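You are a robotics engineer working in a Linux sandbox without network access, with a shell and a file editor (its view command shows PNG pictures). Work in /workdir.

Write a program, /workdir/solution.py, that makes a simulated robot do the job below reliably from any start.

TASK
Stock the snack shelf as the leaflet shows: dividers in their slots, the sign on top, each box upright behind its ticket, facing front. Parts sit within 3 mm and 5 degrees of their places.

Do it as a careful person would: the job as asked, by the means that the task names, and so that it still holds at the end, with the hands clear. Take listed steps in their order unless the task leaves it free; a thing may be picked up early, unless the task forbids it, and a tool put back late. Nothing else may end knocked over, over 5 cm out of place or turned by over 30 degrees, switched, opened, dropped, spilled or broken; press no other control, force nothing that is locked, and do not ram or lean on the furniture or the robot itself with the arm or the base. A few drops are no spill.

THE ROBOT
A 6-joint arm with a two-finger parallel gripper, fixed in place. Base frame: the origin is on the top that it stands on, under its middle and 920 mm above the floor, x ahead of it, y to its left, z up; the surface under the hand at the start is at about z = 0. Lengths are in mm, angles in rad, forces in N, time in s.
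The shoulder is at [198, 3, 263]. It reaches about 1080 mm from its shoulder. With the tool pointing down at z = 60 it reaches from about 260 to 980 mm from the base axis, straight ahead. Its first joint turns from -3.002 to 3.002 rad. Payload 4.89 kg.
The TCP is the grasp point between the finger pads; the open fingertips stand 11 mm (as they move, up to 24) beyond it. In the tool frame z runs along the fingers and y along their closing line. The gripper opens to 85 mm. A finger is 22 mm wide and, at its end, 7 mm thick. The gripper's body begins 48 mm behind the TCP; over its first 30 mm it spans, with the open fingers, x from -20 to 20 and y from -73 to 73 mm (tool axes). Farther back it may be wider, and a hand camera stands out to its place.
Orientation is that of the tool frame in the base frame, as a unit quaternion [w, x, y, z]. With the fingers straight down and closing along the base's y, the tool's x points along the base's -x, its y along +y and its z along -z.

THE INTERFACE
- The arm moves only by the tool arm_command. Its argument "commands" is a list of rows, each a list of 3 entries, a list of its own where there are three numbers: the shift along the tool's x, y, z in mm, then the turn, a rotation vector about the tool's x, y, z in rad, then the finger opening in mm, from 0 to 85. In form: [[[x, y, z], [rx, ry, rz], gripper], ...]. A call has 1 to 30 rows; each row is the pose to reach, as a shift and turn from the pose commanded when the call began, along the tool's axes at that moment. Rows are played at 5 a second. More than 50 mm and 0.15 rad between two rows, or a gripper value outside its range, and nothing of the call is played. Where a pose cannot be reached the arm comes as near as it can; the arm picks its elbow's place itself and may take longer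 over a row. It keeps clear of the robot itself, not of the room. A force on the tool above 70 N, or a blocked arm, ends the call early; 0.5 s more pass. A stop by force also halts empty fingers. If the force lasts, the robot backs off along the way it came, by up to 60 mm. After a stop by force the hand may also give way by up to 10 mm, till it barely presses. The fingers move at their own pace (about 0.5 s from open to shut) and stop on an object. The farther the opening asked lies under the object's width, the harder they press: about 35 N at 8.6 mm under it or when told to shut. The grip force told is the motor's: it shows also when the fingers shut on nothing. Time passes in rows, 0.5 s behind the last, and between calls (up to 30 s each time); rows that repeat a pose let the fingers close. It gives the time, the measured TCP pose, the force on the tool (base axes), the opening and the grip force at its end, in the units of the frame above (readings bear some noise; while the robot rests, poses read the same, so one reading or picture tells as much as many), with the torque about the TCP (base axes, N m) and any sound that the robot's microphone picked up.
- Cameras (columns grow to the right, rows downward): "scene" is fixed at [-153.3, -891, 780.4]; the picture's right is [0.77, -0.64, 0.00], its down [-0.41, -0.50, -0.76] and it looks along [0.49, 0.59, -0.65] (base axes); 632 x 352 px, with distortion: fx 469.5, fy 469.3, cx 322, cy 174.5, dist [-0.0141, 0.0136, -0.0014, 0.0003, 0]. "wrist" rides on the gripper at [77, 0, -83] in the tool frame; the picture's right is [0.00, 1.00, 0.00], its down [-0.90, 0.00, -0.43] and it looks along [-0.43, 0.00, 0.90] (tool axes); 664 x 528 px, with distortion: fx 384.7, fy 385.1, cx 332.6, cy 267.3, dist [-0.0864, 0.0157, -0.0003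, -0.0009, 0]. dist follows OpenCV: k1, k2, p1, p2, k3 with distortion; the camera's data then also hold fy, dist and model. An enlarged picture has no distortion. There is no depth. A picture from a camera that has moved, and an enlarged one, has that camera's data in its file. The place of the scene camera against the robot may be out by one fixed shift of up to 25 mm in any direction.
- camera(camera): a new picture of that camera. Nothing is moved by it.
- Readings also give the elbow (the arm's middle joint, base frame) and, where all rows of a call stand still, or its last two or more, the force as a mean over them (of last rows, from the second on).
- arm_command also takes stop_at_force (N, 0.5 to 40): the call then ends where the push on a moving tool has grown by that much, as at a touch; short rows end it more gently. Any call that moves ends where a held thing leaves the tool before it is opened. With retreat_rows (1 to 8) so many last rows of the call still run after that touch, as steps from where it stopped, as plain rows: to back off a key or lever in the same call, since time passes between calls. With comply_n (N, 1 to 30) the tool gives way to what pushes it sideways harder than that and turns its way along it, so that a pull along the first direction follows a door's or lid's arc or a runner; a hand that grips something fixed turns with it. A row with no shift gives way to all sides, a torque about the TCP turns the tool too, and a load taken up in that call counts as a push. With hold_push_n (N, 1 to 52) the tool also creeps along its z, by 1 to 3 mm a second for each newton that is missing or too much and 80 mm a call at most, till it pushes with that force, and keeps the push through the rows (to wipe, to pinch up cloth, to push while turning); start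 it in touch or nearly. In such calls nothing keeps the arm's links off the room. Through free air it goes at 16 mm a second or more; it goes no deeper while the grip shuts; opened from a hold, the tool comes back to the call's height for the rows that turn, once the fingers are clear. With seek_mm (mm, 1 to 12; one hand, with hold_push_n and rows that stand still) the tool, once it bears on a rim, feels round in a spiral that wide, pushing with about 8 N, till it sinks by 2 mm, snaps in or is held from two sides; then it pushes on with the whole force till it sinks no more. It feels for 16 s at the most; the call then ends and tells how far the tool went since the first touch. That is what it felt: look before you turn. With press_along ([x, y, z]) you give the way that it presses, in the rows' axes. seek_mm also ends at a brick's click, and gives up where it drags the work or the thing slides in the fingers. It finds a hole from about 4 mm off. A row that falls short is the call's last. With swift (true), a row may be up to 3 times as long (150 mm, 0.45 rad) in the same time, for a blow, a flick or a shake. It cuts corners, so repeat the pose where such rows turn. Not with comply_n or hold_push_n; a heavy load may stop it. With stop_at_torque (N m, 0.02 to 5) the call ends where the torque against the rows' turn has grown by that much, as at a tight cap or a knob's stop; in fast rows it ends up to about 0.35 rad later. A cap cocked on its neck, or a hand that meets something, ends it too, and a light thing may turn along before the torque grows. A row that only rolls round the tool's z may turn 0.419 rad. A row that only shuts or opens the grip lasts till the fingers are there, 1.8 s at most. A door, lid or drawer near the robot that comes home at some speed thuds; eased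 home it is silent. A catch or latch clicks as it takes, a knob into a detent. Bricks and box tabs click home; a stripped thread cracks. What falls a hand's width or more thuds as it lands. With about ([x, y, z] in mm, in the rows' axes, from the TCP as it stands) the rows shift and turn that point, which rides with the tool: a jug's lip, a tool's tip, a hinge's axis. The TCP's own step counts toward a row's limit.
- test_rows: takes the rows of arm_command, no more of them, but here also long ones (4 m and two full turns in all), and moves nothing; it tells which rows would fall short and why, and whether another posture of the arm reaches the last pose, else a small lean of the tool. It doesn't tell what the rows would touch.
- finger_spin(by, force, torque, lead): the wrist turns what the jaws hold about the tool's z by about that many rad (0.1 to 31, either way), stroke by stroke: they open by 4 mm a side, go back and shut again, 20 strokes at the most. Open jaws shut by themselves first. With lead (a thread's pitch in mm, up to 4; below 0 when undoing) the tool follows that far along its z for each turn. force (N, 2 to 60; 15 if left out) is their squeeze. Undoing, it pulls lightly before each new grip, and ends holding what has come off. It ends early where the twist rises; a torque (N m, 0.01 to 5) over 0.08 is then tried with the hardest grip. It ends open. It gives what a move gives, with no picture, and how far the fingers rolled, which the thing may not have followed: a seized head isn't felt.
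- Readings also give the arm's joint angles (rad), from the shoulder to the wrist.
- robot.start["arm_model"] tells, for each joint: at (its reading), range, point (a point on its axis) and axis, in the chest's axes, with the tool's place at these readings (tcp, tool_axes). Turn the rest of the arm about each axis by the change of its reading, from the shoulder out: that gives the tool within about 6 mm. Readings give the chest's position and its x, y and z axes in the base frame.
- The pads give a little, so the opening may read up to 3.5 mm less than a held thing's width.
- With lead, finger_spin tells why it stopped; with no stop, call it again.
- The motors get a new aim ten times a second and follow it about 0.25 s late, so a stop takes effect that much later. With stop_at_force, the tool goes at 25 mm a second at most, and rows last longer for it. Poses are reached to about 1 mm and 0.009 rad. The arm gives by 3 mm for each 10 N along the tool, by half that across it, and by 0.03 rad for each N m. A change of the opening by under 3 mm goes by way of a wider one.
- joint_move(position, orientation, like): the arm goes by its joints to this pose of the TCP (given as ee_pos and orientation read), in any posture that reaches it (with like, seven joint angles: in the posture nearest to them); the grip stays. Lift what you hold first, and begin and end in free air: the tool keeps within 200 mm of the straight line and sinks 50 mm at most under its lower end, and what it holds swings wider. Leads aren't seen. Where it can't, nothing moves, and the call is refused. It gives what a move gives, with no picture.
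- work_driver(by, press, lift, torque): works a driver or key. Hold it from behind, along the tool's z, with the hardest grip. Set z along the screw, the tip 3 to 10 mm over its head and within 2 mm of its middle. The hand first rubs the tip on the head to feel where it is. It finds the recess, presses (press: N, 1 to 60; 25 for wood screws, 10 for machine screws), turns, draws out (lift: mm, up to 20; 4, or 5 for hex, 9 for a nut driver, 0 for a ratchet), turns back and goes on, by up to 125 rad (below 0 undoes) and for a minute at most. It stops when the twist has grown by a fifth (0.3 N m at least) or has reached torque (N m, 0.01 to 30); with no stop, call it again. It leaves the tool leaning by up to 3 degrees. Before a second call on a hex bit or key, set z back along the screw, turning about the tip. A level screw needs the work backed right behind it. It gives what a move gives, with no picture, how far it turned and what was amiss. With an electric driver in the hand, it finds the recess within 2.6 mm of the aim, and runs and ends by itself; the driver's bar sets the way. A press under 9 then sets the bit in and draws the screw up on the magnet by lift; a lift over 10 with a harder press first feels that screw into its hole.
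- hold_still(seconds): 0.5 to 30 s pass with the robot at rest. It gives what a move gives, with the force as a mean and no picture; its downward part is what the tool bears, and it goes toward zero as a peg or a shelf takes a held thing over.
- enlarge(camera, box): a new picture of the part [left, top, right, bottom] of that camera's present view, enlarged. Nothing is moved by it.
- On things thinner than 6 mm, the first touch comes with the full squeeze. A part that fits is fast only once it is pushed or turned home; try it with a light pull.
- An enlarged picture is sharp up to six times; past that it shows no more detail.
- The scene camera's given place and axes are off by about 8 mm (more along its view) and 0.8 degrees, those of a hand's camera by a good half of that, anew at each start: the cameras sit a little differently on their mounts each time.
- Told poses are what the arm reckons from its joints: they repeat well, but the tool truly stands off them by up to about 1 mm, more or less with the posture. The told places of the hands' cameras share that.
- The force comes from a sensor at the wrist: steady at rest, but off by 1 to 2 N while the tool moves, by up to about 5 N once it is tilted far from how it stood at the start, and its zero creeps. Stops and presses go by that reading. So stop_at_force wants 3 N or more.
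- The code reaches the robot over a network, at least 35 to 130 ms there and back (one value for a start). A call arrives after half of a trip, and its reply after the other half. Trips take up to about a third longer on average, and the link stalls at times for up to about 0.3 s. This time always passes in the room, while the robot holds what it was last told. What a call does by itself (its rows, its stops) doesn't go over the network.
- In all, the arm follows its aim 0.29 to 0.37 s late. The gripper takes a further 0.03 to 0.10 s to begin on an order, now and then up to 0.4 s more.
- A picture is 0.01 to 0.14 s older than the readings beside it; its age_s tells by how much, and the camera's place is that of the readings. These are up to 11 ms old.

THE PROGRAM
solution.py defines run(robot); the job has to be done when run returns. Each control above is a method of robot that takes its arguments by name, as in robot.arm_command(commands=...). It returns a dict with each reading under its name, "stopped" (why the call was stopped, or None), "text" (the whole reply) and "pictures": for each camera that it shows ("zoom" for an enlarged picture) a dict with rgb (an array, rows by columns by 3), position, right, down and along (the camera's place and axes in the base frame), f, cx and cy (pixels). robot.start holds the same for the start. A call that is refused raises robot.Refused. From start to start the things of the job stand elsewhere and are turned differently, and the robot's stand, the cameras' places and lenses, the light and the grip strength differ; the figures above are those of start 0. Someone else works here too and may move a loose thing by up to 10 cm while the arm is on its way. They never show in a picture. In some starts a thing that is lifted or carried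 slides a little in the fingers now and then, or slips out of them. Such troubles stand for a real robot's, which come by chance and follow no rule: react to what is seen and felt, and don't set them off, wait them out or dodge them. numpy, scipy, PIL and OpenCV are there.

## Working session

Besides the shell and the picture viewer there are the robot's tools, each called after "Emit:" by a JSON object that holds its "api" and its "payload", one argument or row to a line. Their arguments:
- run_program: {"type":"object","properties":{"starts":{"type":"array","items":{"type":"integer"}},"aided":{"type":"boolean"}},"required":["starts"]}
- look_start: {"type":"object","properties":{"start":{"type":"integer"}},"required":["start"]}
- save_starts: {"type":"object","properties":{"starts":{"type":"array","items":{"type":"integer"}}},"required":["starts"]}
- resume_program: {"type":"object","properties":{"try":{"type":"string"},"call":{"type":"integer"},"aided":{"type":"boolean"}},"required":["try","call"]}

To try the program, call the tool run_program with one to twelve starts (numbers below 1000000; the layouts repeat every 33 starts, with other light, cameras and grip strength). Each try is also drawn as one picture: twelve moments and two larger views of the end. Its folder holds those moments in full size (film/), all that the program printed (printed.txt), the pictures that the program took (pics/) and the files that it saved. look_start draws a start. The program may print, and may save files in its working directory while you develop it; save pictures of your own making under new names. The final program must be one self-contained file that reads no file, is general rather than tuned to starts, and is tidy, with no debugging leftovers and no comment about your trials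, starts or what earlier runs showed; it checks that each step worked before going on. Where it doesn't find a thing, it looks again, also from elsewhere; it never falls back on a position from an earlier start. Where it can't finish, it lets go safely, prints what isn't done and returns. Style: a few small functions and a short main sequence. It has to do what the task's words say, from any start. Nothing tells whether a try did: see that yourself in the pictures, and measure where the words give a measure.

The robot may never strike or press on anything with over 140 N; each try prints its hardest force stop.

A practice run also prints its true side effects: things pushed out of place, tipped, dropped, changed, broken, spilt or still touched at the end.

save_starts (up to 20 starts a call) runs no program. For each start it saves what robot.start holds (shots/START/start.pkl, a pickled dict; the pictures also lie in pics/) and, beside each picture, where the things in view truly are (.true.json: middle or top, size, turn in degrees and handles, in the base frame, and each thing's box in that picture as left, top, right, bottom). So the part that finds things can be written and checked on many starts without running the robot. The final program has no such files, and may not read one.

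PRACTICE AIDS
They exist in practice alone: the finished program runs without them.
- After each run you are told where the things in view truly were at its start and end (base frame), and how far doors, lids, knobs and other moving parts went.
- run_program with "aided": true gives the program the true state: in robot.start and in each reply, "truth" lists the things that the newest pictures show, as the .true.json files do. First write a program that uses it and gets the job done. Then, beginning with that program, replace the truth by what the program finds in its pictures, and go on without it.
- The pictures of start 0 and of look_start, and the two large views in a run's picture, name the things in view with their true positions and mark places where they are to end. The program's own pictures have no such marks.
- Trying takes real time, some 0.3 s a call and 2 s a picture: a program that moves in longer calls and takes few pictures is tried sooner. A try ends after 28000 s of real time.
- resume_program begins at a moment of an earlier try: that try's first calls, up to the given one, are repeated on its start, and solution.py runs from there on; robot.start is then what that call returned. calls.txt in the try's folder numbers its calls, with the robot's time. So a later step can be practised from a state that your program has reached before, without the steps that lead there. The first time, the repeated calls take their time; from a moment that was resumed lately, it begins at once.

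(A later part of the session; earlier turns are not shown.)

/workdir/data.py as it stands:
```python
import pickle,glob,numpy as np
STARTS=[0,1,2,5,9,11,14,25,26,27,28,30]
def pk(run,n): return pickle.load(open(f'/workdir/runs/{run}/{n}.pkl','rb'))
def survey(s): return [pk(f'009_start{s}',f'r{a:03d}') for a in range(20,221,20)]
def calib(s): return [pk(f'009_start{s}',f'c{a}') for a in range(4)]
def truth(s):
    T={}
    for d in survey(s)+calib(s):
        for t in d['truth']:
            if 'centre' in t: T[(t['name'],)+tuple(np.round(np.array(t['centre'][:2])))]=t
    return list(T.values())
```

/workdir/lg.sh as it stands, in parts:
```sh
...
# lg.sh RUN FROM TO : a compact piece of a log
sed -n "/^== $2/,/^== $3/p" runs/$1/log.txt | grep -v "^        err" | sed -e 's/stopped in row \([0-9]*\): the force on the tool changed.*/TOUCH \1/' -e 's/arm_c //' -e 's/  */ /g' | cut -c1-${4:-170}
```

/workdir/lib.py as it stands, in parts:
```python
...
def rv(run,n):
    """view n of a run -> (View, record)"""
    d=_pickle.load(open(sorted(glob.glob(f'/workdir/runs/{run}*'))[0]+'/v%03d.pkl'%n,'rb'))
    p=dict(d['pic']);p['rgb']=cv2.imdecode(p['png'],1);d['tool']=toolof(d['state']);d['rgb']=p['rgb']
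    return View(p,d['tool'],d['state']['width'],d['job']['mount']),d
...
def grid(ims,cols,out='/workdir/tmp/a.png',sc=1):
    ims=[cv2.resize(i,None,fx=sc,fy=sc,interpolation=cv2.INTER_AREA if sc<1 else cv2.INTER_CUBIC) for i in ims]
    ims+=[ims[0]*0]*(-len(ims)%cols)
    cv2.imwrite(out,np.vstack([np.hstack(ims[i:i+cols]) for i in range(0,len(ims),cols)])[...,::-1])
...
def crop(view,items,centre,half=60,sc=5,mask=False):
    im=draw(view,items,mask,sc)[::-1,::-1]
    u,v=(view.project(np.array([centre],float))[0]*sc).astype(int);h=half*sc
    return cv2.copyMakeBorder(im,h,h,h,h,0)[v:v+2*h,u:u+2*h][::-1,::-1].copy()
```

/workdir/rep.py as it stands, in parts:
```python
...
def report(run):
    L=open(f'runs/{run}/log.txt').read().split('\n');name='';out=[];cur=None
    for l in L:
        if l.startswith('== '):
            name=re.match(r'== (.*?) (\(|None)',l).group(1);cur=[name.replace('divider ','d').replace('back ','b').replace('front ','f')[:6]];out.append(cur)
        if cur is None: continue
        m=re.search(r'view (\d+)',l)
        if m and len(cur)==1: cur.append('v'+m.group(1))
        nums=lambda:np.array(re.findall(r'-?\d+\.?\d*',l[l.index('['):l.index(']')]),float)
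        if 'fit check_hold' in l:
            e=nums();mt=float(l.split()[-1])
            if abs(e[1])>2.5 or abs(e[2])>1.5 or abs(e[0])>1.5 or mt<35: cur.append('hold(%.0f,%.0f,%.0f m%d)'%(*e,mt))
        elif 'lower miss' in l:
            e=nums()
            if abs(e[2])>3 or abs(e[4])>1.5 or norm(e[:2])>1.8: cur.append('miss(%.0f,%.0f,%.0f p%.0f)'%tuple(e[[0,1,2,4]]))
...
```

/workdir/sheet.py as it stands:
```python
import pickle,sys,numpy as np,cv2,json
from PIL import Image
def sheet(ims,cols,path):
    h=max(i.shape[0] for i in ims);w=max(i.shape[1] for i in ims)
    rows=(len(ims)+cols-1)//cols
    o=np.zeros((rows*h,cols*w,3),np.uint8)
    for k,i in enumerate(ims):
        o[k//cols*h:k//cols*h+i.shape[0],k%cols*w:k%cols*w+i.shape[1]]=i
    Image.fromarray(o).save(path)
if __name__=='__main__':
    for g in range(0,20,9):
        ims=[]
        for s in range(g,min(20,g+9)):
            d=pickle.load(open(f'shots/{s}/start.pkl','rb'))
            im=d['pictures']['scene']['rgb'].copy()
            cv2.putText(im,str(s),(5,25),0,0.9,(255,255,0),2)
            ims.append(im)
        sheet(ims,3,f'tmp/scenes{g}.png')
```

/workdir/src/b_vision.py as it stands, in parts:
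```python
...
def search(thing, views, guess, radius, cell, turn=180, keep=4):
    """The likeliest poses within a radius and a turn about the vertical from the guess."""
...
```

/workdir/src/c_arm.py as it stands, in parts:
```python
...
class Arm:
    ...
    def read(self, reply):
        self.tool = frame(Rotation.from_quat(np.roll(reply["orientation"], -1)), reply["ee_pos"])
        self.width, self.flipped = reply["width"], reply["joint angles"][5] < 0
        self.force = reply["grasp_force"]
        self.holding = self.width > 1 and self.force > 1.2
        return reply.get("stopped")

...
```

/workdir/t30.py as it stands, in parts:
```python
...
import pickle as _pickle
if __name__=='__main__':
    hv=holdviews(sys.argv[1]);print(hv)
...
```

View /workdir/runs/028_start11/film.png

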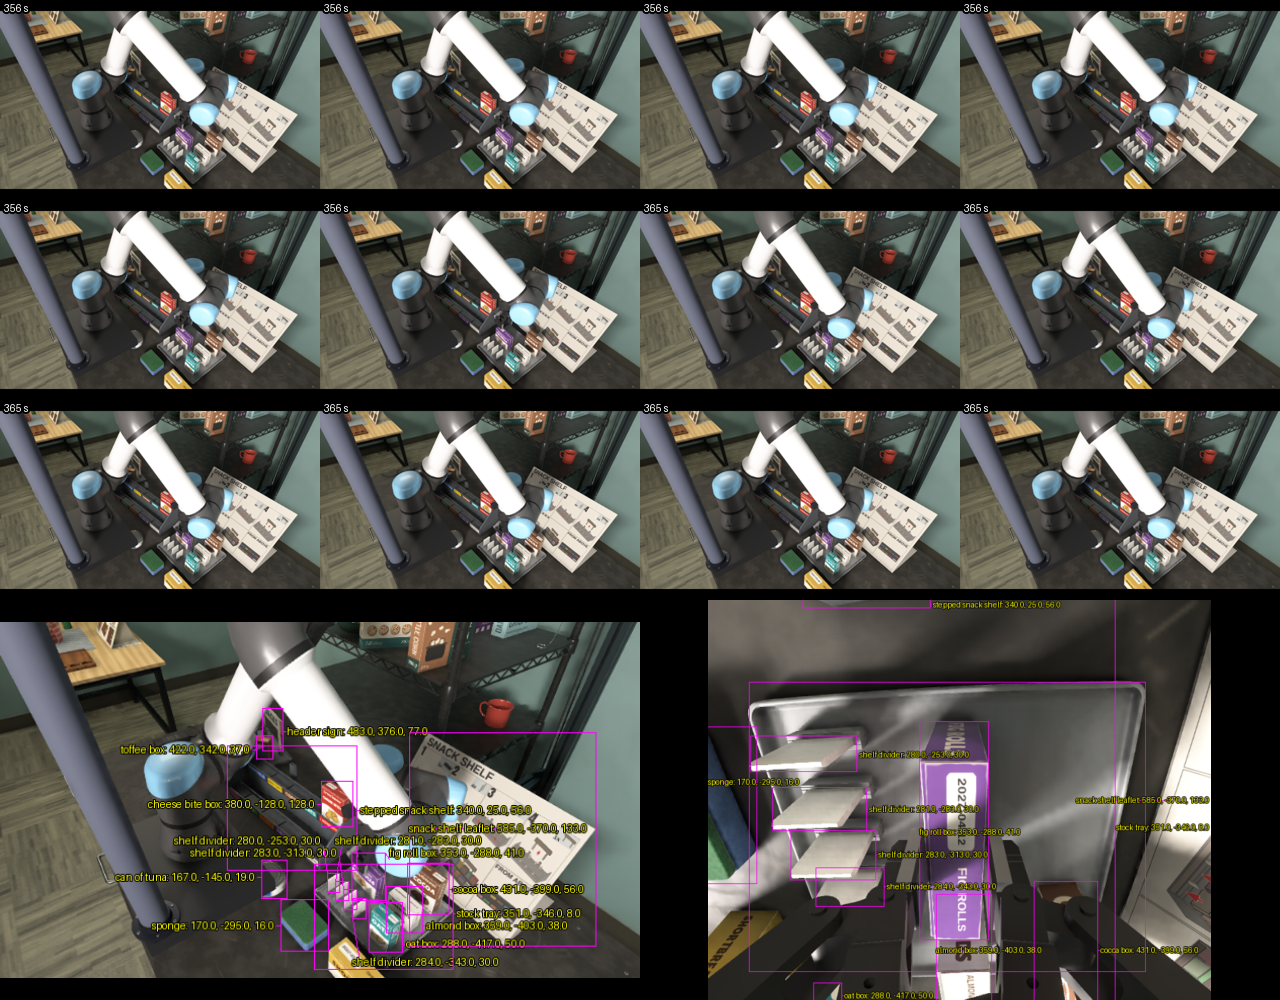

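```bash
cd /workdir && for s in 3 5 7 9 11 13 24 29; do echo "#### $s"; grep -E "^== |DROPPING|cands|seek found|plan flip|TROUBLE|SQUEEZE|lower miss|in_place" runs/024_start$s/log.txt | sed -e 's/real.*//' -e 's/  */ /g' -e 's/;.*;.*;.*//' -e 's/stopped in row/STOP/' | cut -c1-125 | awk '{printf "%s\n", $0}' > tmp/r$s.txt; wc -l < tmp/r$s.txt; done; cat tmp/r13.txt | head -75
```

```text
#### 3
49
#### 5
39
#### 7
66
#### 9
43
#### 11
79
#### 13
116
#### 24
96
#### 29
60
== oats (277.6 -419.4 96.1 | 12.1) 
 plan flip False cost 0.6 span 30 lean 0 tilt 0 tip [ 0. 0. -40.] final True at (277.6 -419.4 96.1 | 12.1)
 SQUEEZE 5.3 28.4 8.9
 DROPPING at (369.9 -243.9 252.2 | -47.6)
!! TROUBLE oats dropped on purpose
== oats None 
 cands r 220 0.83 (92, 30, 54) (392.9 -293.5 61.0 | 87.2) t6
 cands r 40 0.95 (92, 30, 54) (393.3 -293.3 61.7 | -92.8) t5
 seek found (92, 30, 54) (393.3 -293.3 61.7 | -92.8)
!! TROUBLE oats there is no way to take it
== cheese bites (422.8 -309.4 104.3 | -90.2) 
 plan flip False cost 0.0 span 30 lean 0 tilt 0 tip [ -0. 0. -40.] final True at (422.8 -309.4 104.3 | -90.2)
 SQUEEZE 5.3 29.6 12.8
 DROPPING at (423.3 -308.2 166.1 | -92.7)
!! TROUBLE cheese bites dropped on purpose
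== cheese bites None 
 cands r 220 1.01 (78, 30, 100) (424.2 -309.0 104.4 | -92.4) t1
 cands r 40 1.04 (78, 30, 100) (423.9 -308.4 103.7 | -92.9) t1
 seek found (78, 30, 100) (423.9 -308.4 103.7 | -92.9)
 plan flip False cost 0.0 span 30 lean 0 tilt 0 tip [ -0. 0. -40.] final True at (423.9 -308.4 103.7 | -92.9)
 SQUEEZE 5.3 29.6 12.3
 lower miss [ 0.5 0.4 0. -0.2 0. -0.5] True
 in_place True
== oats None 
 cands r 220 0.80 (92, 30, 54) (392.9 -293.9 61.8 | 87.2) t5
 cands r 40 0.92 (92, 30, 54) (393.2 -293.4 60.9 | -92.8) t5
 seek found (92, 30, 54) (393.2 -293.4 60.9 | -92.8)
!! TROUBLE oats there is no way to take it
== oats None 
 cands r 220 0.82 (92, 30, 54) (392.8 -293.8 61.4 | 87.3) t5
 cands r 40 0.93 (92, 30, 54) (393.0 -293.3 61.0 | -92.8) t5; 0.87 (92, 30, 54) (393.0 -293.3 61.0 | 87.2) t5;
 seek found (92, 30, 54) (393.0 -293.3 61.0 | -92.8)
!! TROUBLE oats there is no way to take it
== mints (311.0 290.2 73.9 | -77.8) 
 plan flip False cost 1.6 span 30 lean 0 tilt 10 tip [ 3.3 0. -38.1] final True at (311.0 290.2 73.9 | -77.8)
 SQUEEZE 5.3 28.4 9.7
 DROPPING at (333.5 178.7 209.9 | -85.9)
!! TROUBLE mints dropped on purpose
== mints None 
 cands r 220 0.62 (70, 78, 30) (226.0 168.4 36.4 | -6.3) t9; 0.52 (70, 78, 30) (226.0 168.4 36.4 | 173.7) t9;
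 cands r 40 0.53 (70, 78, 30) (225.4 170.1 33.5 | -5.5) t4
 seek found (70, 78, 30) (225.4 170.1 33.5 | -5.5)
 plan flip False cost 23.5 span 70 lean 0 tilt 20 tip [ -0. -4.6 -25.2] final False at (225.4 170.1 33.5 | -5.5)
 SQUEEZE 5.3 67.6 5.3
 lower miss [-0.2 -0.2 -0.3 0. -0. 0.3] True
 cands r 220 0.73 (70, 78, 30) (577.7 83.2 30.8 | -45.0) t3; 0.68 (70, 78, 30) (577.7 83.2 30.8 | 135.0) t3;
 cands r 40 0.69 (70, 78, 30) (577.9 83.5 30.0 | 135.3) t2; 0.63 (70, 78, 30) (577.9 83.5 30.0 | -44.7) t2;
 seek found (70, 78, 30) (577.9 83.5 30.0 | 135.3)
 plan flip False cost 16.0 span 78 lean 0 tilt 0 tip [ 0. 0. -29.] final False at (577.9 83.5 30.0 | 135.3)
 SQUEEZE 5.3 75.7 6.0
 lower miss [-0.7 -0.2 -0.5 -0.4 -0. -0. ] True
 cands r 220 0.73 (70, 78, 30) (578.6 82.8 30.6 | -45.5) t2; 0.68 (70, 78, 30) (578.6 82.8 30.7 | 134.6) t2;
 cands r 40 0.71 (70, 78, 30) (577.9 82.4 29.9 | 135.1) t1; 0.64 (70, 78, 30) (577.9 82.4 29.9 | -44.9) t1;
 seek found (70, 78, 30) (577.9 82.4 29.9 | 135.1)
 plan flip False cost 16.0 span 78 lean 0 tilt 0 tip [ 0. 0. -29.] final False at (577.9 82.4 29.9 | 135.1)
 SQUEEZE 5.3 76.0 5.3
 lower miss [-0.6 0.1 -0.5 0. 0. -0. ] True
 cands r 220 0.73 (70, 78, 30) (578.5 82.1 30.7 | -45.7) t2; 0.69 (70, 78, 30) (578.5 82.1 30.7 | 134.3) t2;
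 cands r 40 0.70 (70, 78, 30) (577.7 81.7 29.4 | 134.8) t1; 0.62 (70, 78, 30) (577.7 81.7 29.4 | -45.1) t1;
 seek found (70, 78, 30) (577.7 81.7 29.4 | 134.8)
 plan flip False cost 16.0 span 78 lean 0 tilt 0 tip [ 0. 0. -29.] final False at (577.7 81.7 29.4 | 134.8)
 SQUEEZE 5.3 76.0 6.1
 lower miss [ 0. -0.8 -1.5 -0. -0.3 -0.2] True
!! TROUBLE mints it does not stand up
== mints None 
 cands r 220 0.74 (70, 78, 30) (577.5 82.5 30.6 | -45.5) t3; 0.69 (70, 78, 30) (577.5 82.5 30.7 | 134.5) t3;
 cands r 40 0.71 (70, 78, 30) (577.6 83.0 30.6 | 134.7) t1; 0.63 (70, 78, 30) (577.6 83.0 30.6 | -45.3) t1;
 seek found (70, 78, 30) (577.6 83.0 30.6 | 134.7)
 plan flip False cost 16.0 span 78 lean 0 tilt 0 tip [ 0. 0. -29.] final False at (577.6 83.0 30.6 | 134.7)
 SQUEEZE 5.3 75.7 5.4
 lower miss [-0. -0.1 0.8 0. 0.3 -0.3] True
 cands r 220 0.73 (70, 78, 30) (577.2 81.8 30.7 | -45.3) t3; 0.68 (70, 78, 30) (577.2 81.8 30.6 | 134.7) t3;
 cands r 40 0.70 (70, 78, 30) (577.6 82.2 29.4 | 134.8) t1; 0.61 (70, 78, 30) (577.6 82.2 29.5 | -45.2) t1;
 seek found (70, 78, 30) (577.6 82.2 29.4 | 134.8)
 plan flip False cost 16.0 span 78 lean 0 tilt 0 tip [ 0. 0. -29.] final False at (577.6 82.2 29.4 | 134.8)
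```

```bash
cd /workdir && for s in 3 7 29 24; do echo "### $s"; grep -v "^==\|SQUEEZE\|r 220" tmp/r$s.txt | awk '!seen[substr($0,1,34)]++' | cut -c1-110 | head -26; done; echo "### 11";  grep -A12 "== almonds" tmp/r11.txt | head -24; echo "### 9"; grep -A3 "== mints" tmp/r9.txt | head
```

```text
### 3
 plan flip False cost 4.4 span 4 lean 0 tilt 0 tip [ 0. 0. -28.] final True at (278.7 -395.4 55.9 | 175.1)
 DROPPING at (278.1 -394.3 146.8 | -4.6)
!! TROUBLE back divider 2 dropped on purpose
 cands r 40 0.57 (34, 4, 52) (277.1 -394.7 53.9 | -3.8) t3
 seek found (34, 4, 52) (277.1 -394.7 53.9 | -3.8)
 plan flip False cost 4.5 span 4 lean 0 tilt 0 tip [ 0. 0. -28.] final True at (277.1 -394.7 53.9 | -3.8)
 lower miss [-0.1 -0.1 -1.3 -0.1 -0.1 0.1] True
 in_place True
 plan flip False cost 16.8 span 4 lean 0 tilt 10 tip [ 1.6 0. -18.1] final True at (276.7 -425.2 55.9 | 174.9)
 DROPPING at (276.9 -424.0 179.9 | -5.1)
!! TROUBLE back divider 4 dropped on purpose
 cands r 40 0.56 (34, 4, 52) (275.5 -424.0 53.7 | -3.5) t3
 seek found (34, 4, 52) (275.5 -424.0 53.7 | -3.5)
 plan flip False cost 17.4 span 4 lean 0 tilt 0 tip [ 0. 0. -20.] final True at (275.5 -424.0 53.7 | -3.5)
 lower miss [ 0.3 -0.4 -1.9 -0. -0.3 -0. ] True
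 plan flip True cost 6.5 span 4 lean 0 tilt 0 tip [ -0. 0. -28.] final True at (243.9 203.0 56.0 | 178.0)
 DROPPING at (318.6 -107.6 210.7 | -0.1)
!! TROUBLE front divider 4 dropped on purpose
 cands r 40 0.31 (52, 34, 4) (548.1 -310.2 80.9 | 86.1) t4
 cands r 40
 cands r 750
!! TROUBLE front divider 4 it was not found
 cands r 40 0.32 (52, 34, 4) (547.9 -310.1 81.4 | 86.2) t3
 cands r 40 0.34 (52, 34, 4) (548.6 -288.1 80.7 | -25.5) t7
### 7
 plan flip False cost 16.9 span 4 lean 0 tilt 10 tip [ 1.6 0. -18.1] final True at (285.0 -347.2 55.8 | -177.9
 DROPPING at (386.1 -213.9 211.7 | 2.8)
!! TROUBLE back divider 1 dropped on purpose
 cands r 40 0.72 (52, 34, 4) (382.1 -197.8 4.7 | 88.2) t1; 0.39 (52, 34, 4) (383.0 -200.4 17.6 | -90.9) t3;
 seek found (52, 34, 4) (382.1 -197.8 4.7 | 88.2)
!! TROUBLE back divider 1 there is no way to take it
 cands r 40 0.77 (52, 34, 4) (382.3 -197.7 4.6 | 88.3) t1; 0.38 (52, 34, 4) (383.0 -200.4 18.2 | -91.2) t2;
 seek found (52, 34, 4) (382.3 -197.7 4.6 | 88.3)
 seek found (52, 34, 4) (382.4 -198.0 4.4 | 88.2)
 plan flip True cost 6.5 span 4 lean 0 tilt 0 tip [ -0. 0. -28.] final True at (280.7 -287.5 55.7 | -177.1)
 DROPPING at (354.6 -52.1 191.6 | -1.1)
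!! TROUBLE front divider 2 dropped on purpose
 cands r 40 0.35 (52, 34, 4) (512.5 -176.8 3.9 | -0.3) t3
 cands r 40 0.38 (52, 34, 4) (546.7 -216.0 81.6 | 87.2) t3
 cands r 750
!! TROUBLE front divider 2 it was not found
 plan flip True cost 6.6 span 4 lean 0 tilt 0 tip [ 0. 0. -28.] final True at (304.4 409.6 55.9 | -5.1)
 DROPPING at (342.5 258.0 192.5 | -42.5)
!! TROUBLE front divider 4 dropped on purpose
 cands r 40 0.46 (52, 34, 4) (367.5 279.8 13.4 | 49.5) t15; 0.36 (52, 34, 4) (367.1 279.7 15.5 | 47.8) t11;
 cands r 40
!! TROUBLE front divider 4 it was not found
 cands r 40 0.33 (52, 34, 4) (512.7 -176.8 4.9 | -0.2) t3
 cands r 40 0.39 (52, 34, 4) (546.7 -215.8 81.7 | 87.2) t2
 cands r 40 0.41 (52, 34, 4) (558.1 -208.7 -1.5 | 81.1) t7
 cands r 40 0.42 (52, 34, 4) (367.7 279.8 13.4 | 49.8) t10; 0.35 (52, 34, 4) (368.5 279.1 18.0 | 51.3) t6;
### 29
 plan flip False cost 4.4 span 4 lean 0 tilt 0 tip [ 0. 0. -28.] final True at (271.7 -249.3 55.9 | -178.2)
 DROPPING at (291.2 -222.6 212.5 | 0.2)
!! TROUBLE back divider 3 dropped on purpose
 cands r 40 0.84 (52, 34, 4) (295.6 -193.2 5.5 | 83.9) t3; 0.46 (52, 34, 4) (296.3 -197.0 13.0 | -93.1) t7;
 seek found (52, 34, 4) (295.6 -193.2 5.5 | 83.9)
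!! TROUBLE back divider 3 there is no way to take it
 cands r 40 0.85 (52, 34, 4) (295.5 -193.1 4.9 | 84.1) t3
 seek found (52, 34, 4) (295.5 -193.1 4.9 | 84.1)
 seek found (52, 34, 4) (295.7 -193.1 5.5 | 84.0)
 plan flip False cost 4.5 span 4 lean 0 tilt 0 tip [ 0. 0. -28.] final True at (273.5 -279.1 55.7 | -177.2)
 DROPPING at (298.4 -247.4 212.2 | -163.4)
!! TROUBLE front divider 1 dropped on purpose
 cands r 40 0.87 (52, 34, 4) (295.1 -193.0 4.7 | 83.7) t3
 seek found (52, 34, 4) (295.1 -193.0 4.7 | 83.7)
!! TROUBLE front divider 1 there is no way to take it
 plan flip True cost 6.5 span 4 lean 0 tilt 0 tip [ -0. 0. -28.] final True at (268.8 391.0 55.8 | -171.6)
 DROPPING at (292.8 -81.8 212.0 | -6.0)
!! TROUBLE front divider 4 dropped on purpose
!! TROUBLE front divider 4 there is no way to take it
 cands r 40 0.86 (52, 34, 4) (295.2 -192.9 5.4 | 83.7) t3
 seek found (52, 34, 4) (295.2 -192.9 5.4 | 83.7)
 seek found (52, 34, 4) (295.3 -193.1 5.8 | 83.6)
 cands r 40 0.81 (52, 34, 4) (295.3 -192.8 5.2 | 83.9) t3
### 24
 plan flip False cost 4.4 span 4 lean 0 tilt 0 tip [ 0. 0. -28.] final True at (262.9 367.0 55.7 | -172.9)
 DROPPING at (263.7 366.0 147.0 | 5.2)
!! TROUBLE back divider 2 dropped on purpose
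 cands r 40 0.68 (34, 4, 52) (262.5 366.3 52.7 | 5.7) t0; 0.67 (34, 4, 52) (262.6 366.3 52.7 | 5.7) t0;
 seek found (34, 4, 52) (262.5 366.3 52.7 | 5.7)
 plan flip False cost 4.5 span 4 lean 0 tilt 0 tip [ 0. 0. -28.] final True at (262.5 366.3 52.7 | 5.7)
 lower miss [-0.2 -0.9 -2.5 -0.1 -0. 0. ] True
 in_place True
 plan flip False cost 16.9 span 4 lean 0 tilt 10 tip [ -1.6 0. -18.1] final True at (285.4 -342.9 55.7 | 179.7
 DROPPING at (400.9 -90.4 211.7 | -94.9)
!! TROUBLE front divider 1 dropped on purpose
 cands r 40 0.37 (52, 34, 4) (551.8 -297.4 85.5 | -27.3) t4
 cands r 40 0.38 (52, 34, 4) (548.6 -211.9 83.9 | 84.9) t4
 cands r 750
!! TROUBLE front divider 1 it was not found
 plan flip True cost 6.5 span 4 lean 0 tilt 0 tip [ -0. 0. -28.] final True at (284.4 -313.2 55.8 | 179.7)
 DROPPING at (339.3 16.6 193.5 | -5.2)
!! TROUBLE front divider 2 dropped on purpose
 cands r 40 0.78 (52, 34, 4) (255.8 -0.6 2.5 | -64.8) t2; 0.36 (52, 34, 4) (258.9 1.9 13.5 | -64.6) t1;
 seek found (52, 34, 4) (255.8 -0.6 2.5 | -64.8)
 plan flip True cost 70.1 span 34 lean 0 tilt 0 tip [12. 0. -3.] final False at (255.8 -0.6 2.5 | -64.8)
!! TROUBLE front divider 2 STOP 4: the held thing left the tool; the commanded pose is now the measured one
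 cands r 40 0.81 (52, 34, 4) (260.3 -4.1 2.3 | -49.3) t2; 0.48 (52, 34, 4) (261.8 -4.3 7.0 | -51.8) t4;
 seek found (52, 34, 4) (260.3 -4.1 2.3 | -49.3)
 plan flip True cost 71.3 span 34 lean 0 tilt 0 tip [12. 0. -3.] final False at (260.3 -4.1 2.3 | -49.3)
 lower miss [-2.2 1.8 48.7 0.3 0.2 0.1] True
### 11
== almonds (358.9 -402.4 72.1 | -86.6) 
 plan flip False cost 19.0 span 30 lean 7 tilt 10 tip [ -1.9 0. -22.1] final True at (358.9 -402.4 72.1 | -86.6)
 SQUEEZE 3.8 28.4 9.8
 DROPPING at (353.3 -294.4 209.4 | -84.9)
!! TROUBLE almonds dropped on purpose
== almonds None 
 cands r 220 0.83 (68, 72, 30) (415.7 -295.5 33.5 | 5.7) t1
 cands r 40 0.84 (68, 72, 30) (415.8 -295.1 33.7 | -174.2) t1
 seek found (68, 72, 30) (415.8 -295.1 33.7 | -174.2)
 plan flip False cost 15.6 span 72 lean 90 tilt 40 tip [ 2.8 0. -21.9] final False at (415.8 -295.1 33.7 | -174.2)
!! TROUBLE almonds STOP 20: the force on the tool changed by as much as was asked; the commanded pose now lies on the row's l
== fig rolls None 
 cands r 220 0.66 (88, 30, 74) (352.8 -289.0 75.4 | -87.5) t3
 cands r 40 0.59 (88, 30, 74) (355.0 -288.2 79.5 | -87.6) t0
 seek found (88, 30, 74) (355.0 -288.2 79.5 | -87.6)
 plan flip True cost 2.1 span 30 lean 0 tilt 0 tip [ -0. 0. -40.] final True at (355.0 -288.2 79.5 | -87.6)
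 SQUEEZE 5.6 24.5 0.2
!! TROUBLE fig rolls the grasp missed
--
== almonds None 
 cands r 220 0.82 (68, 72, 30) (415.7 -295.5 33.7 | 5.5) t1
 cands r 40 0.73 (68, 72, 30) (415.5 -295.1 33.4 | 5.8) t2
 seek found (68, 72, 30) (415.5 -295.1 33.4 | 5.8)
 plan flip False cost 20.1 span 68 lean 0 tilt 0 tip [ -0. -0. -29.] final False at (415.5 -295.1 33.4 | 5.8)
### 9
== mints (307.6 347.7 74.1 | -86.2) 
 plan flip False cost 0.2 span 30 lean 0 tilt 0 tip [ -0. 0. -40.] final True at (307.6 347.7 74.1 | -86.2)
 SQUEEZE 4.7 28.3 9.3
 DROPPING at (337.2 233.4 210.0 | -87.4)
--
== mints None 
 cands r 220
 cands r 750
!! TROUBLE mints it was not found
--
```

```bash
cd /workdir && cat > t41.py <<'E'
from lib import *
import re,sys
def after(run,name,k=0):
    L=open(f'runs/{run}/log.txt').read().split('\n');i=[j for j,l in enumerate(L) if l.startswith('== '+name+' None')][k]
    return [int(m.group(1)) for l in L[i:i+80] for m in [re.search(r'view (\d+)',l)] if m]
if __name__=='__main__':
  ims=[]
  for s,name,c in [(3,'front divider 4',(200,-110,17)),(7,'back divider 1',(384,-198,2)),(7,'front divider 2',(319,-50,47)),(7,'front divider 4',(369,282,11)),(29,'back divider 3',(295,-193,2)),(29,'front divider 1',(342,-208,9)),(24,'front divider 1',None),(13,'oats',(393,-293,30)),(11,'almonds',(417,-295,19)),(9,'mints',(267,310,50))]:
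    run=f'024_start{s}';ns=after(run,name)[:4]
    vs=[rv(run,n) for n in ns]
    if c is None:
        ds=[t for t in vs[0][1]['truth'] if 'divider' in t['name'] and t['centre'][2]!=30 and t['centre'][2]!=90];print(ds);c=ds[0]['centre'] if ds else (400,-90,50)
    for k in (0,2):
        v,d=vs[k];im=crop(v,[],c,70,2);cv2.putText(im,'%d %s'%(s,name[:1]+name[-1:]),(4,18),0,.6,(255,255,0),2);ims.append(im)
    print(s,name,[(t['centre'],t.get('tilt')) for t in vs[0][1]['truth'] if 'centre' in t and norm(np.subtract(t['centre'],c))<20])
  grid(ims,6)
E
python3 t41.py
```

```text
3 front divider 4 [([200.0, -110.0, 17.0], 90)]
7 back divider 1 [([384.0, -198.0, 2.0], 90)]
7 front divider 2 [([319.0, -50.0, 47.0], 67)]
7 front divider 4 [([369.0, 282.0, 11.0], 75)]
29 back divider 3 []
29 front divider 1 [([342.0, -208.0, 9.0], 90)]
[{'name': 'shelf divider', 'centre': [405.0, -90.0, 25.0], 'size': [4.0, 34.0, 52.0], 'yaw': -6.0, 'tilt': 90, 'foot_top_z': [8.0, 43.0]}]
24 front divider 1 [([405.0, -90.0, 25.0], 90)]
13 oats [([393.0, -291.0, 35.0], 95)]
11 almonds [([417.0, -295.0, 19.0], 90)]
9 mints [([267.0, 310.0, 50.0], 99)]
```

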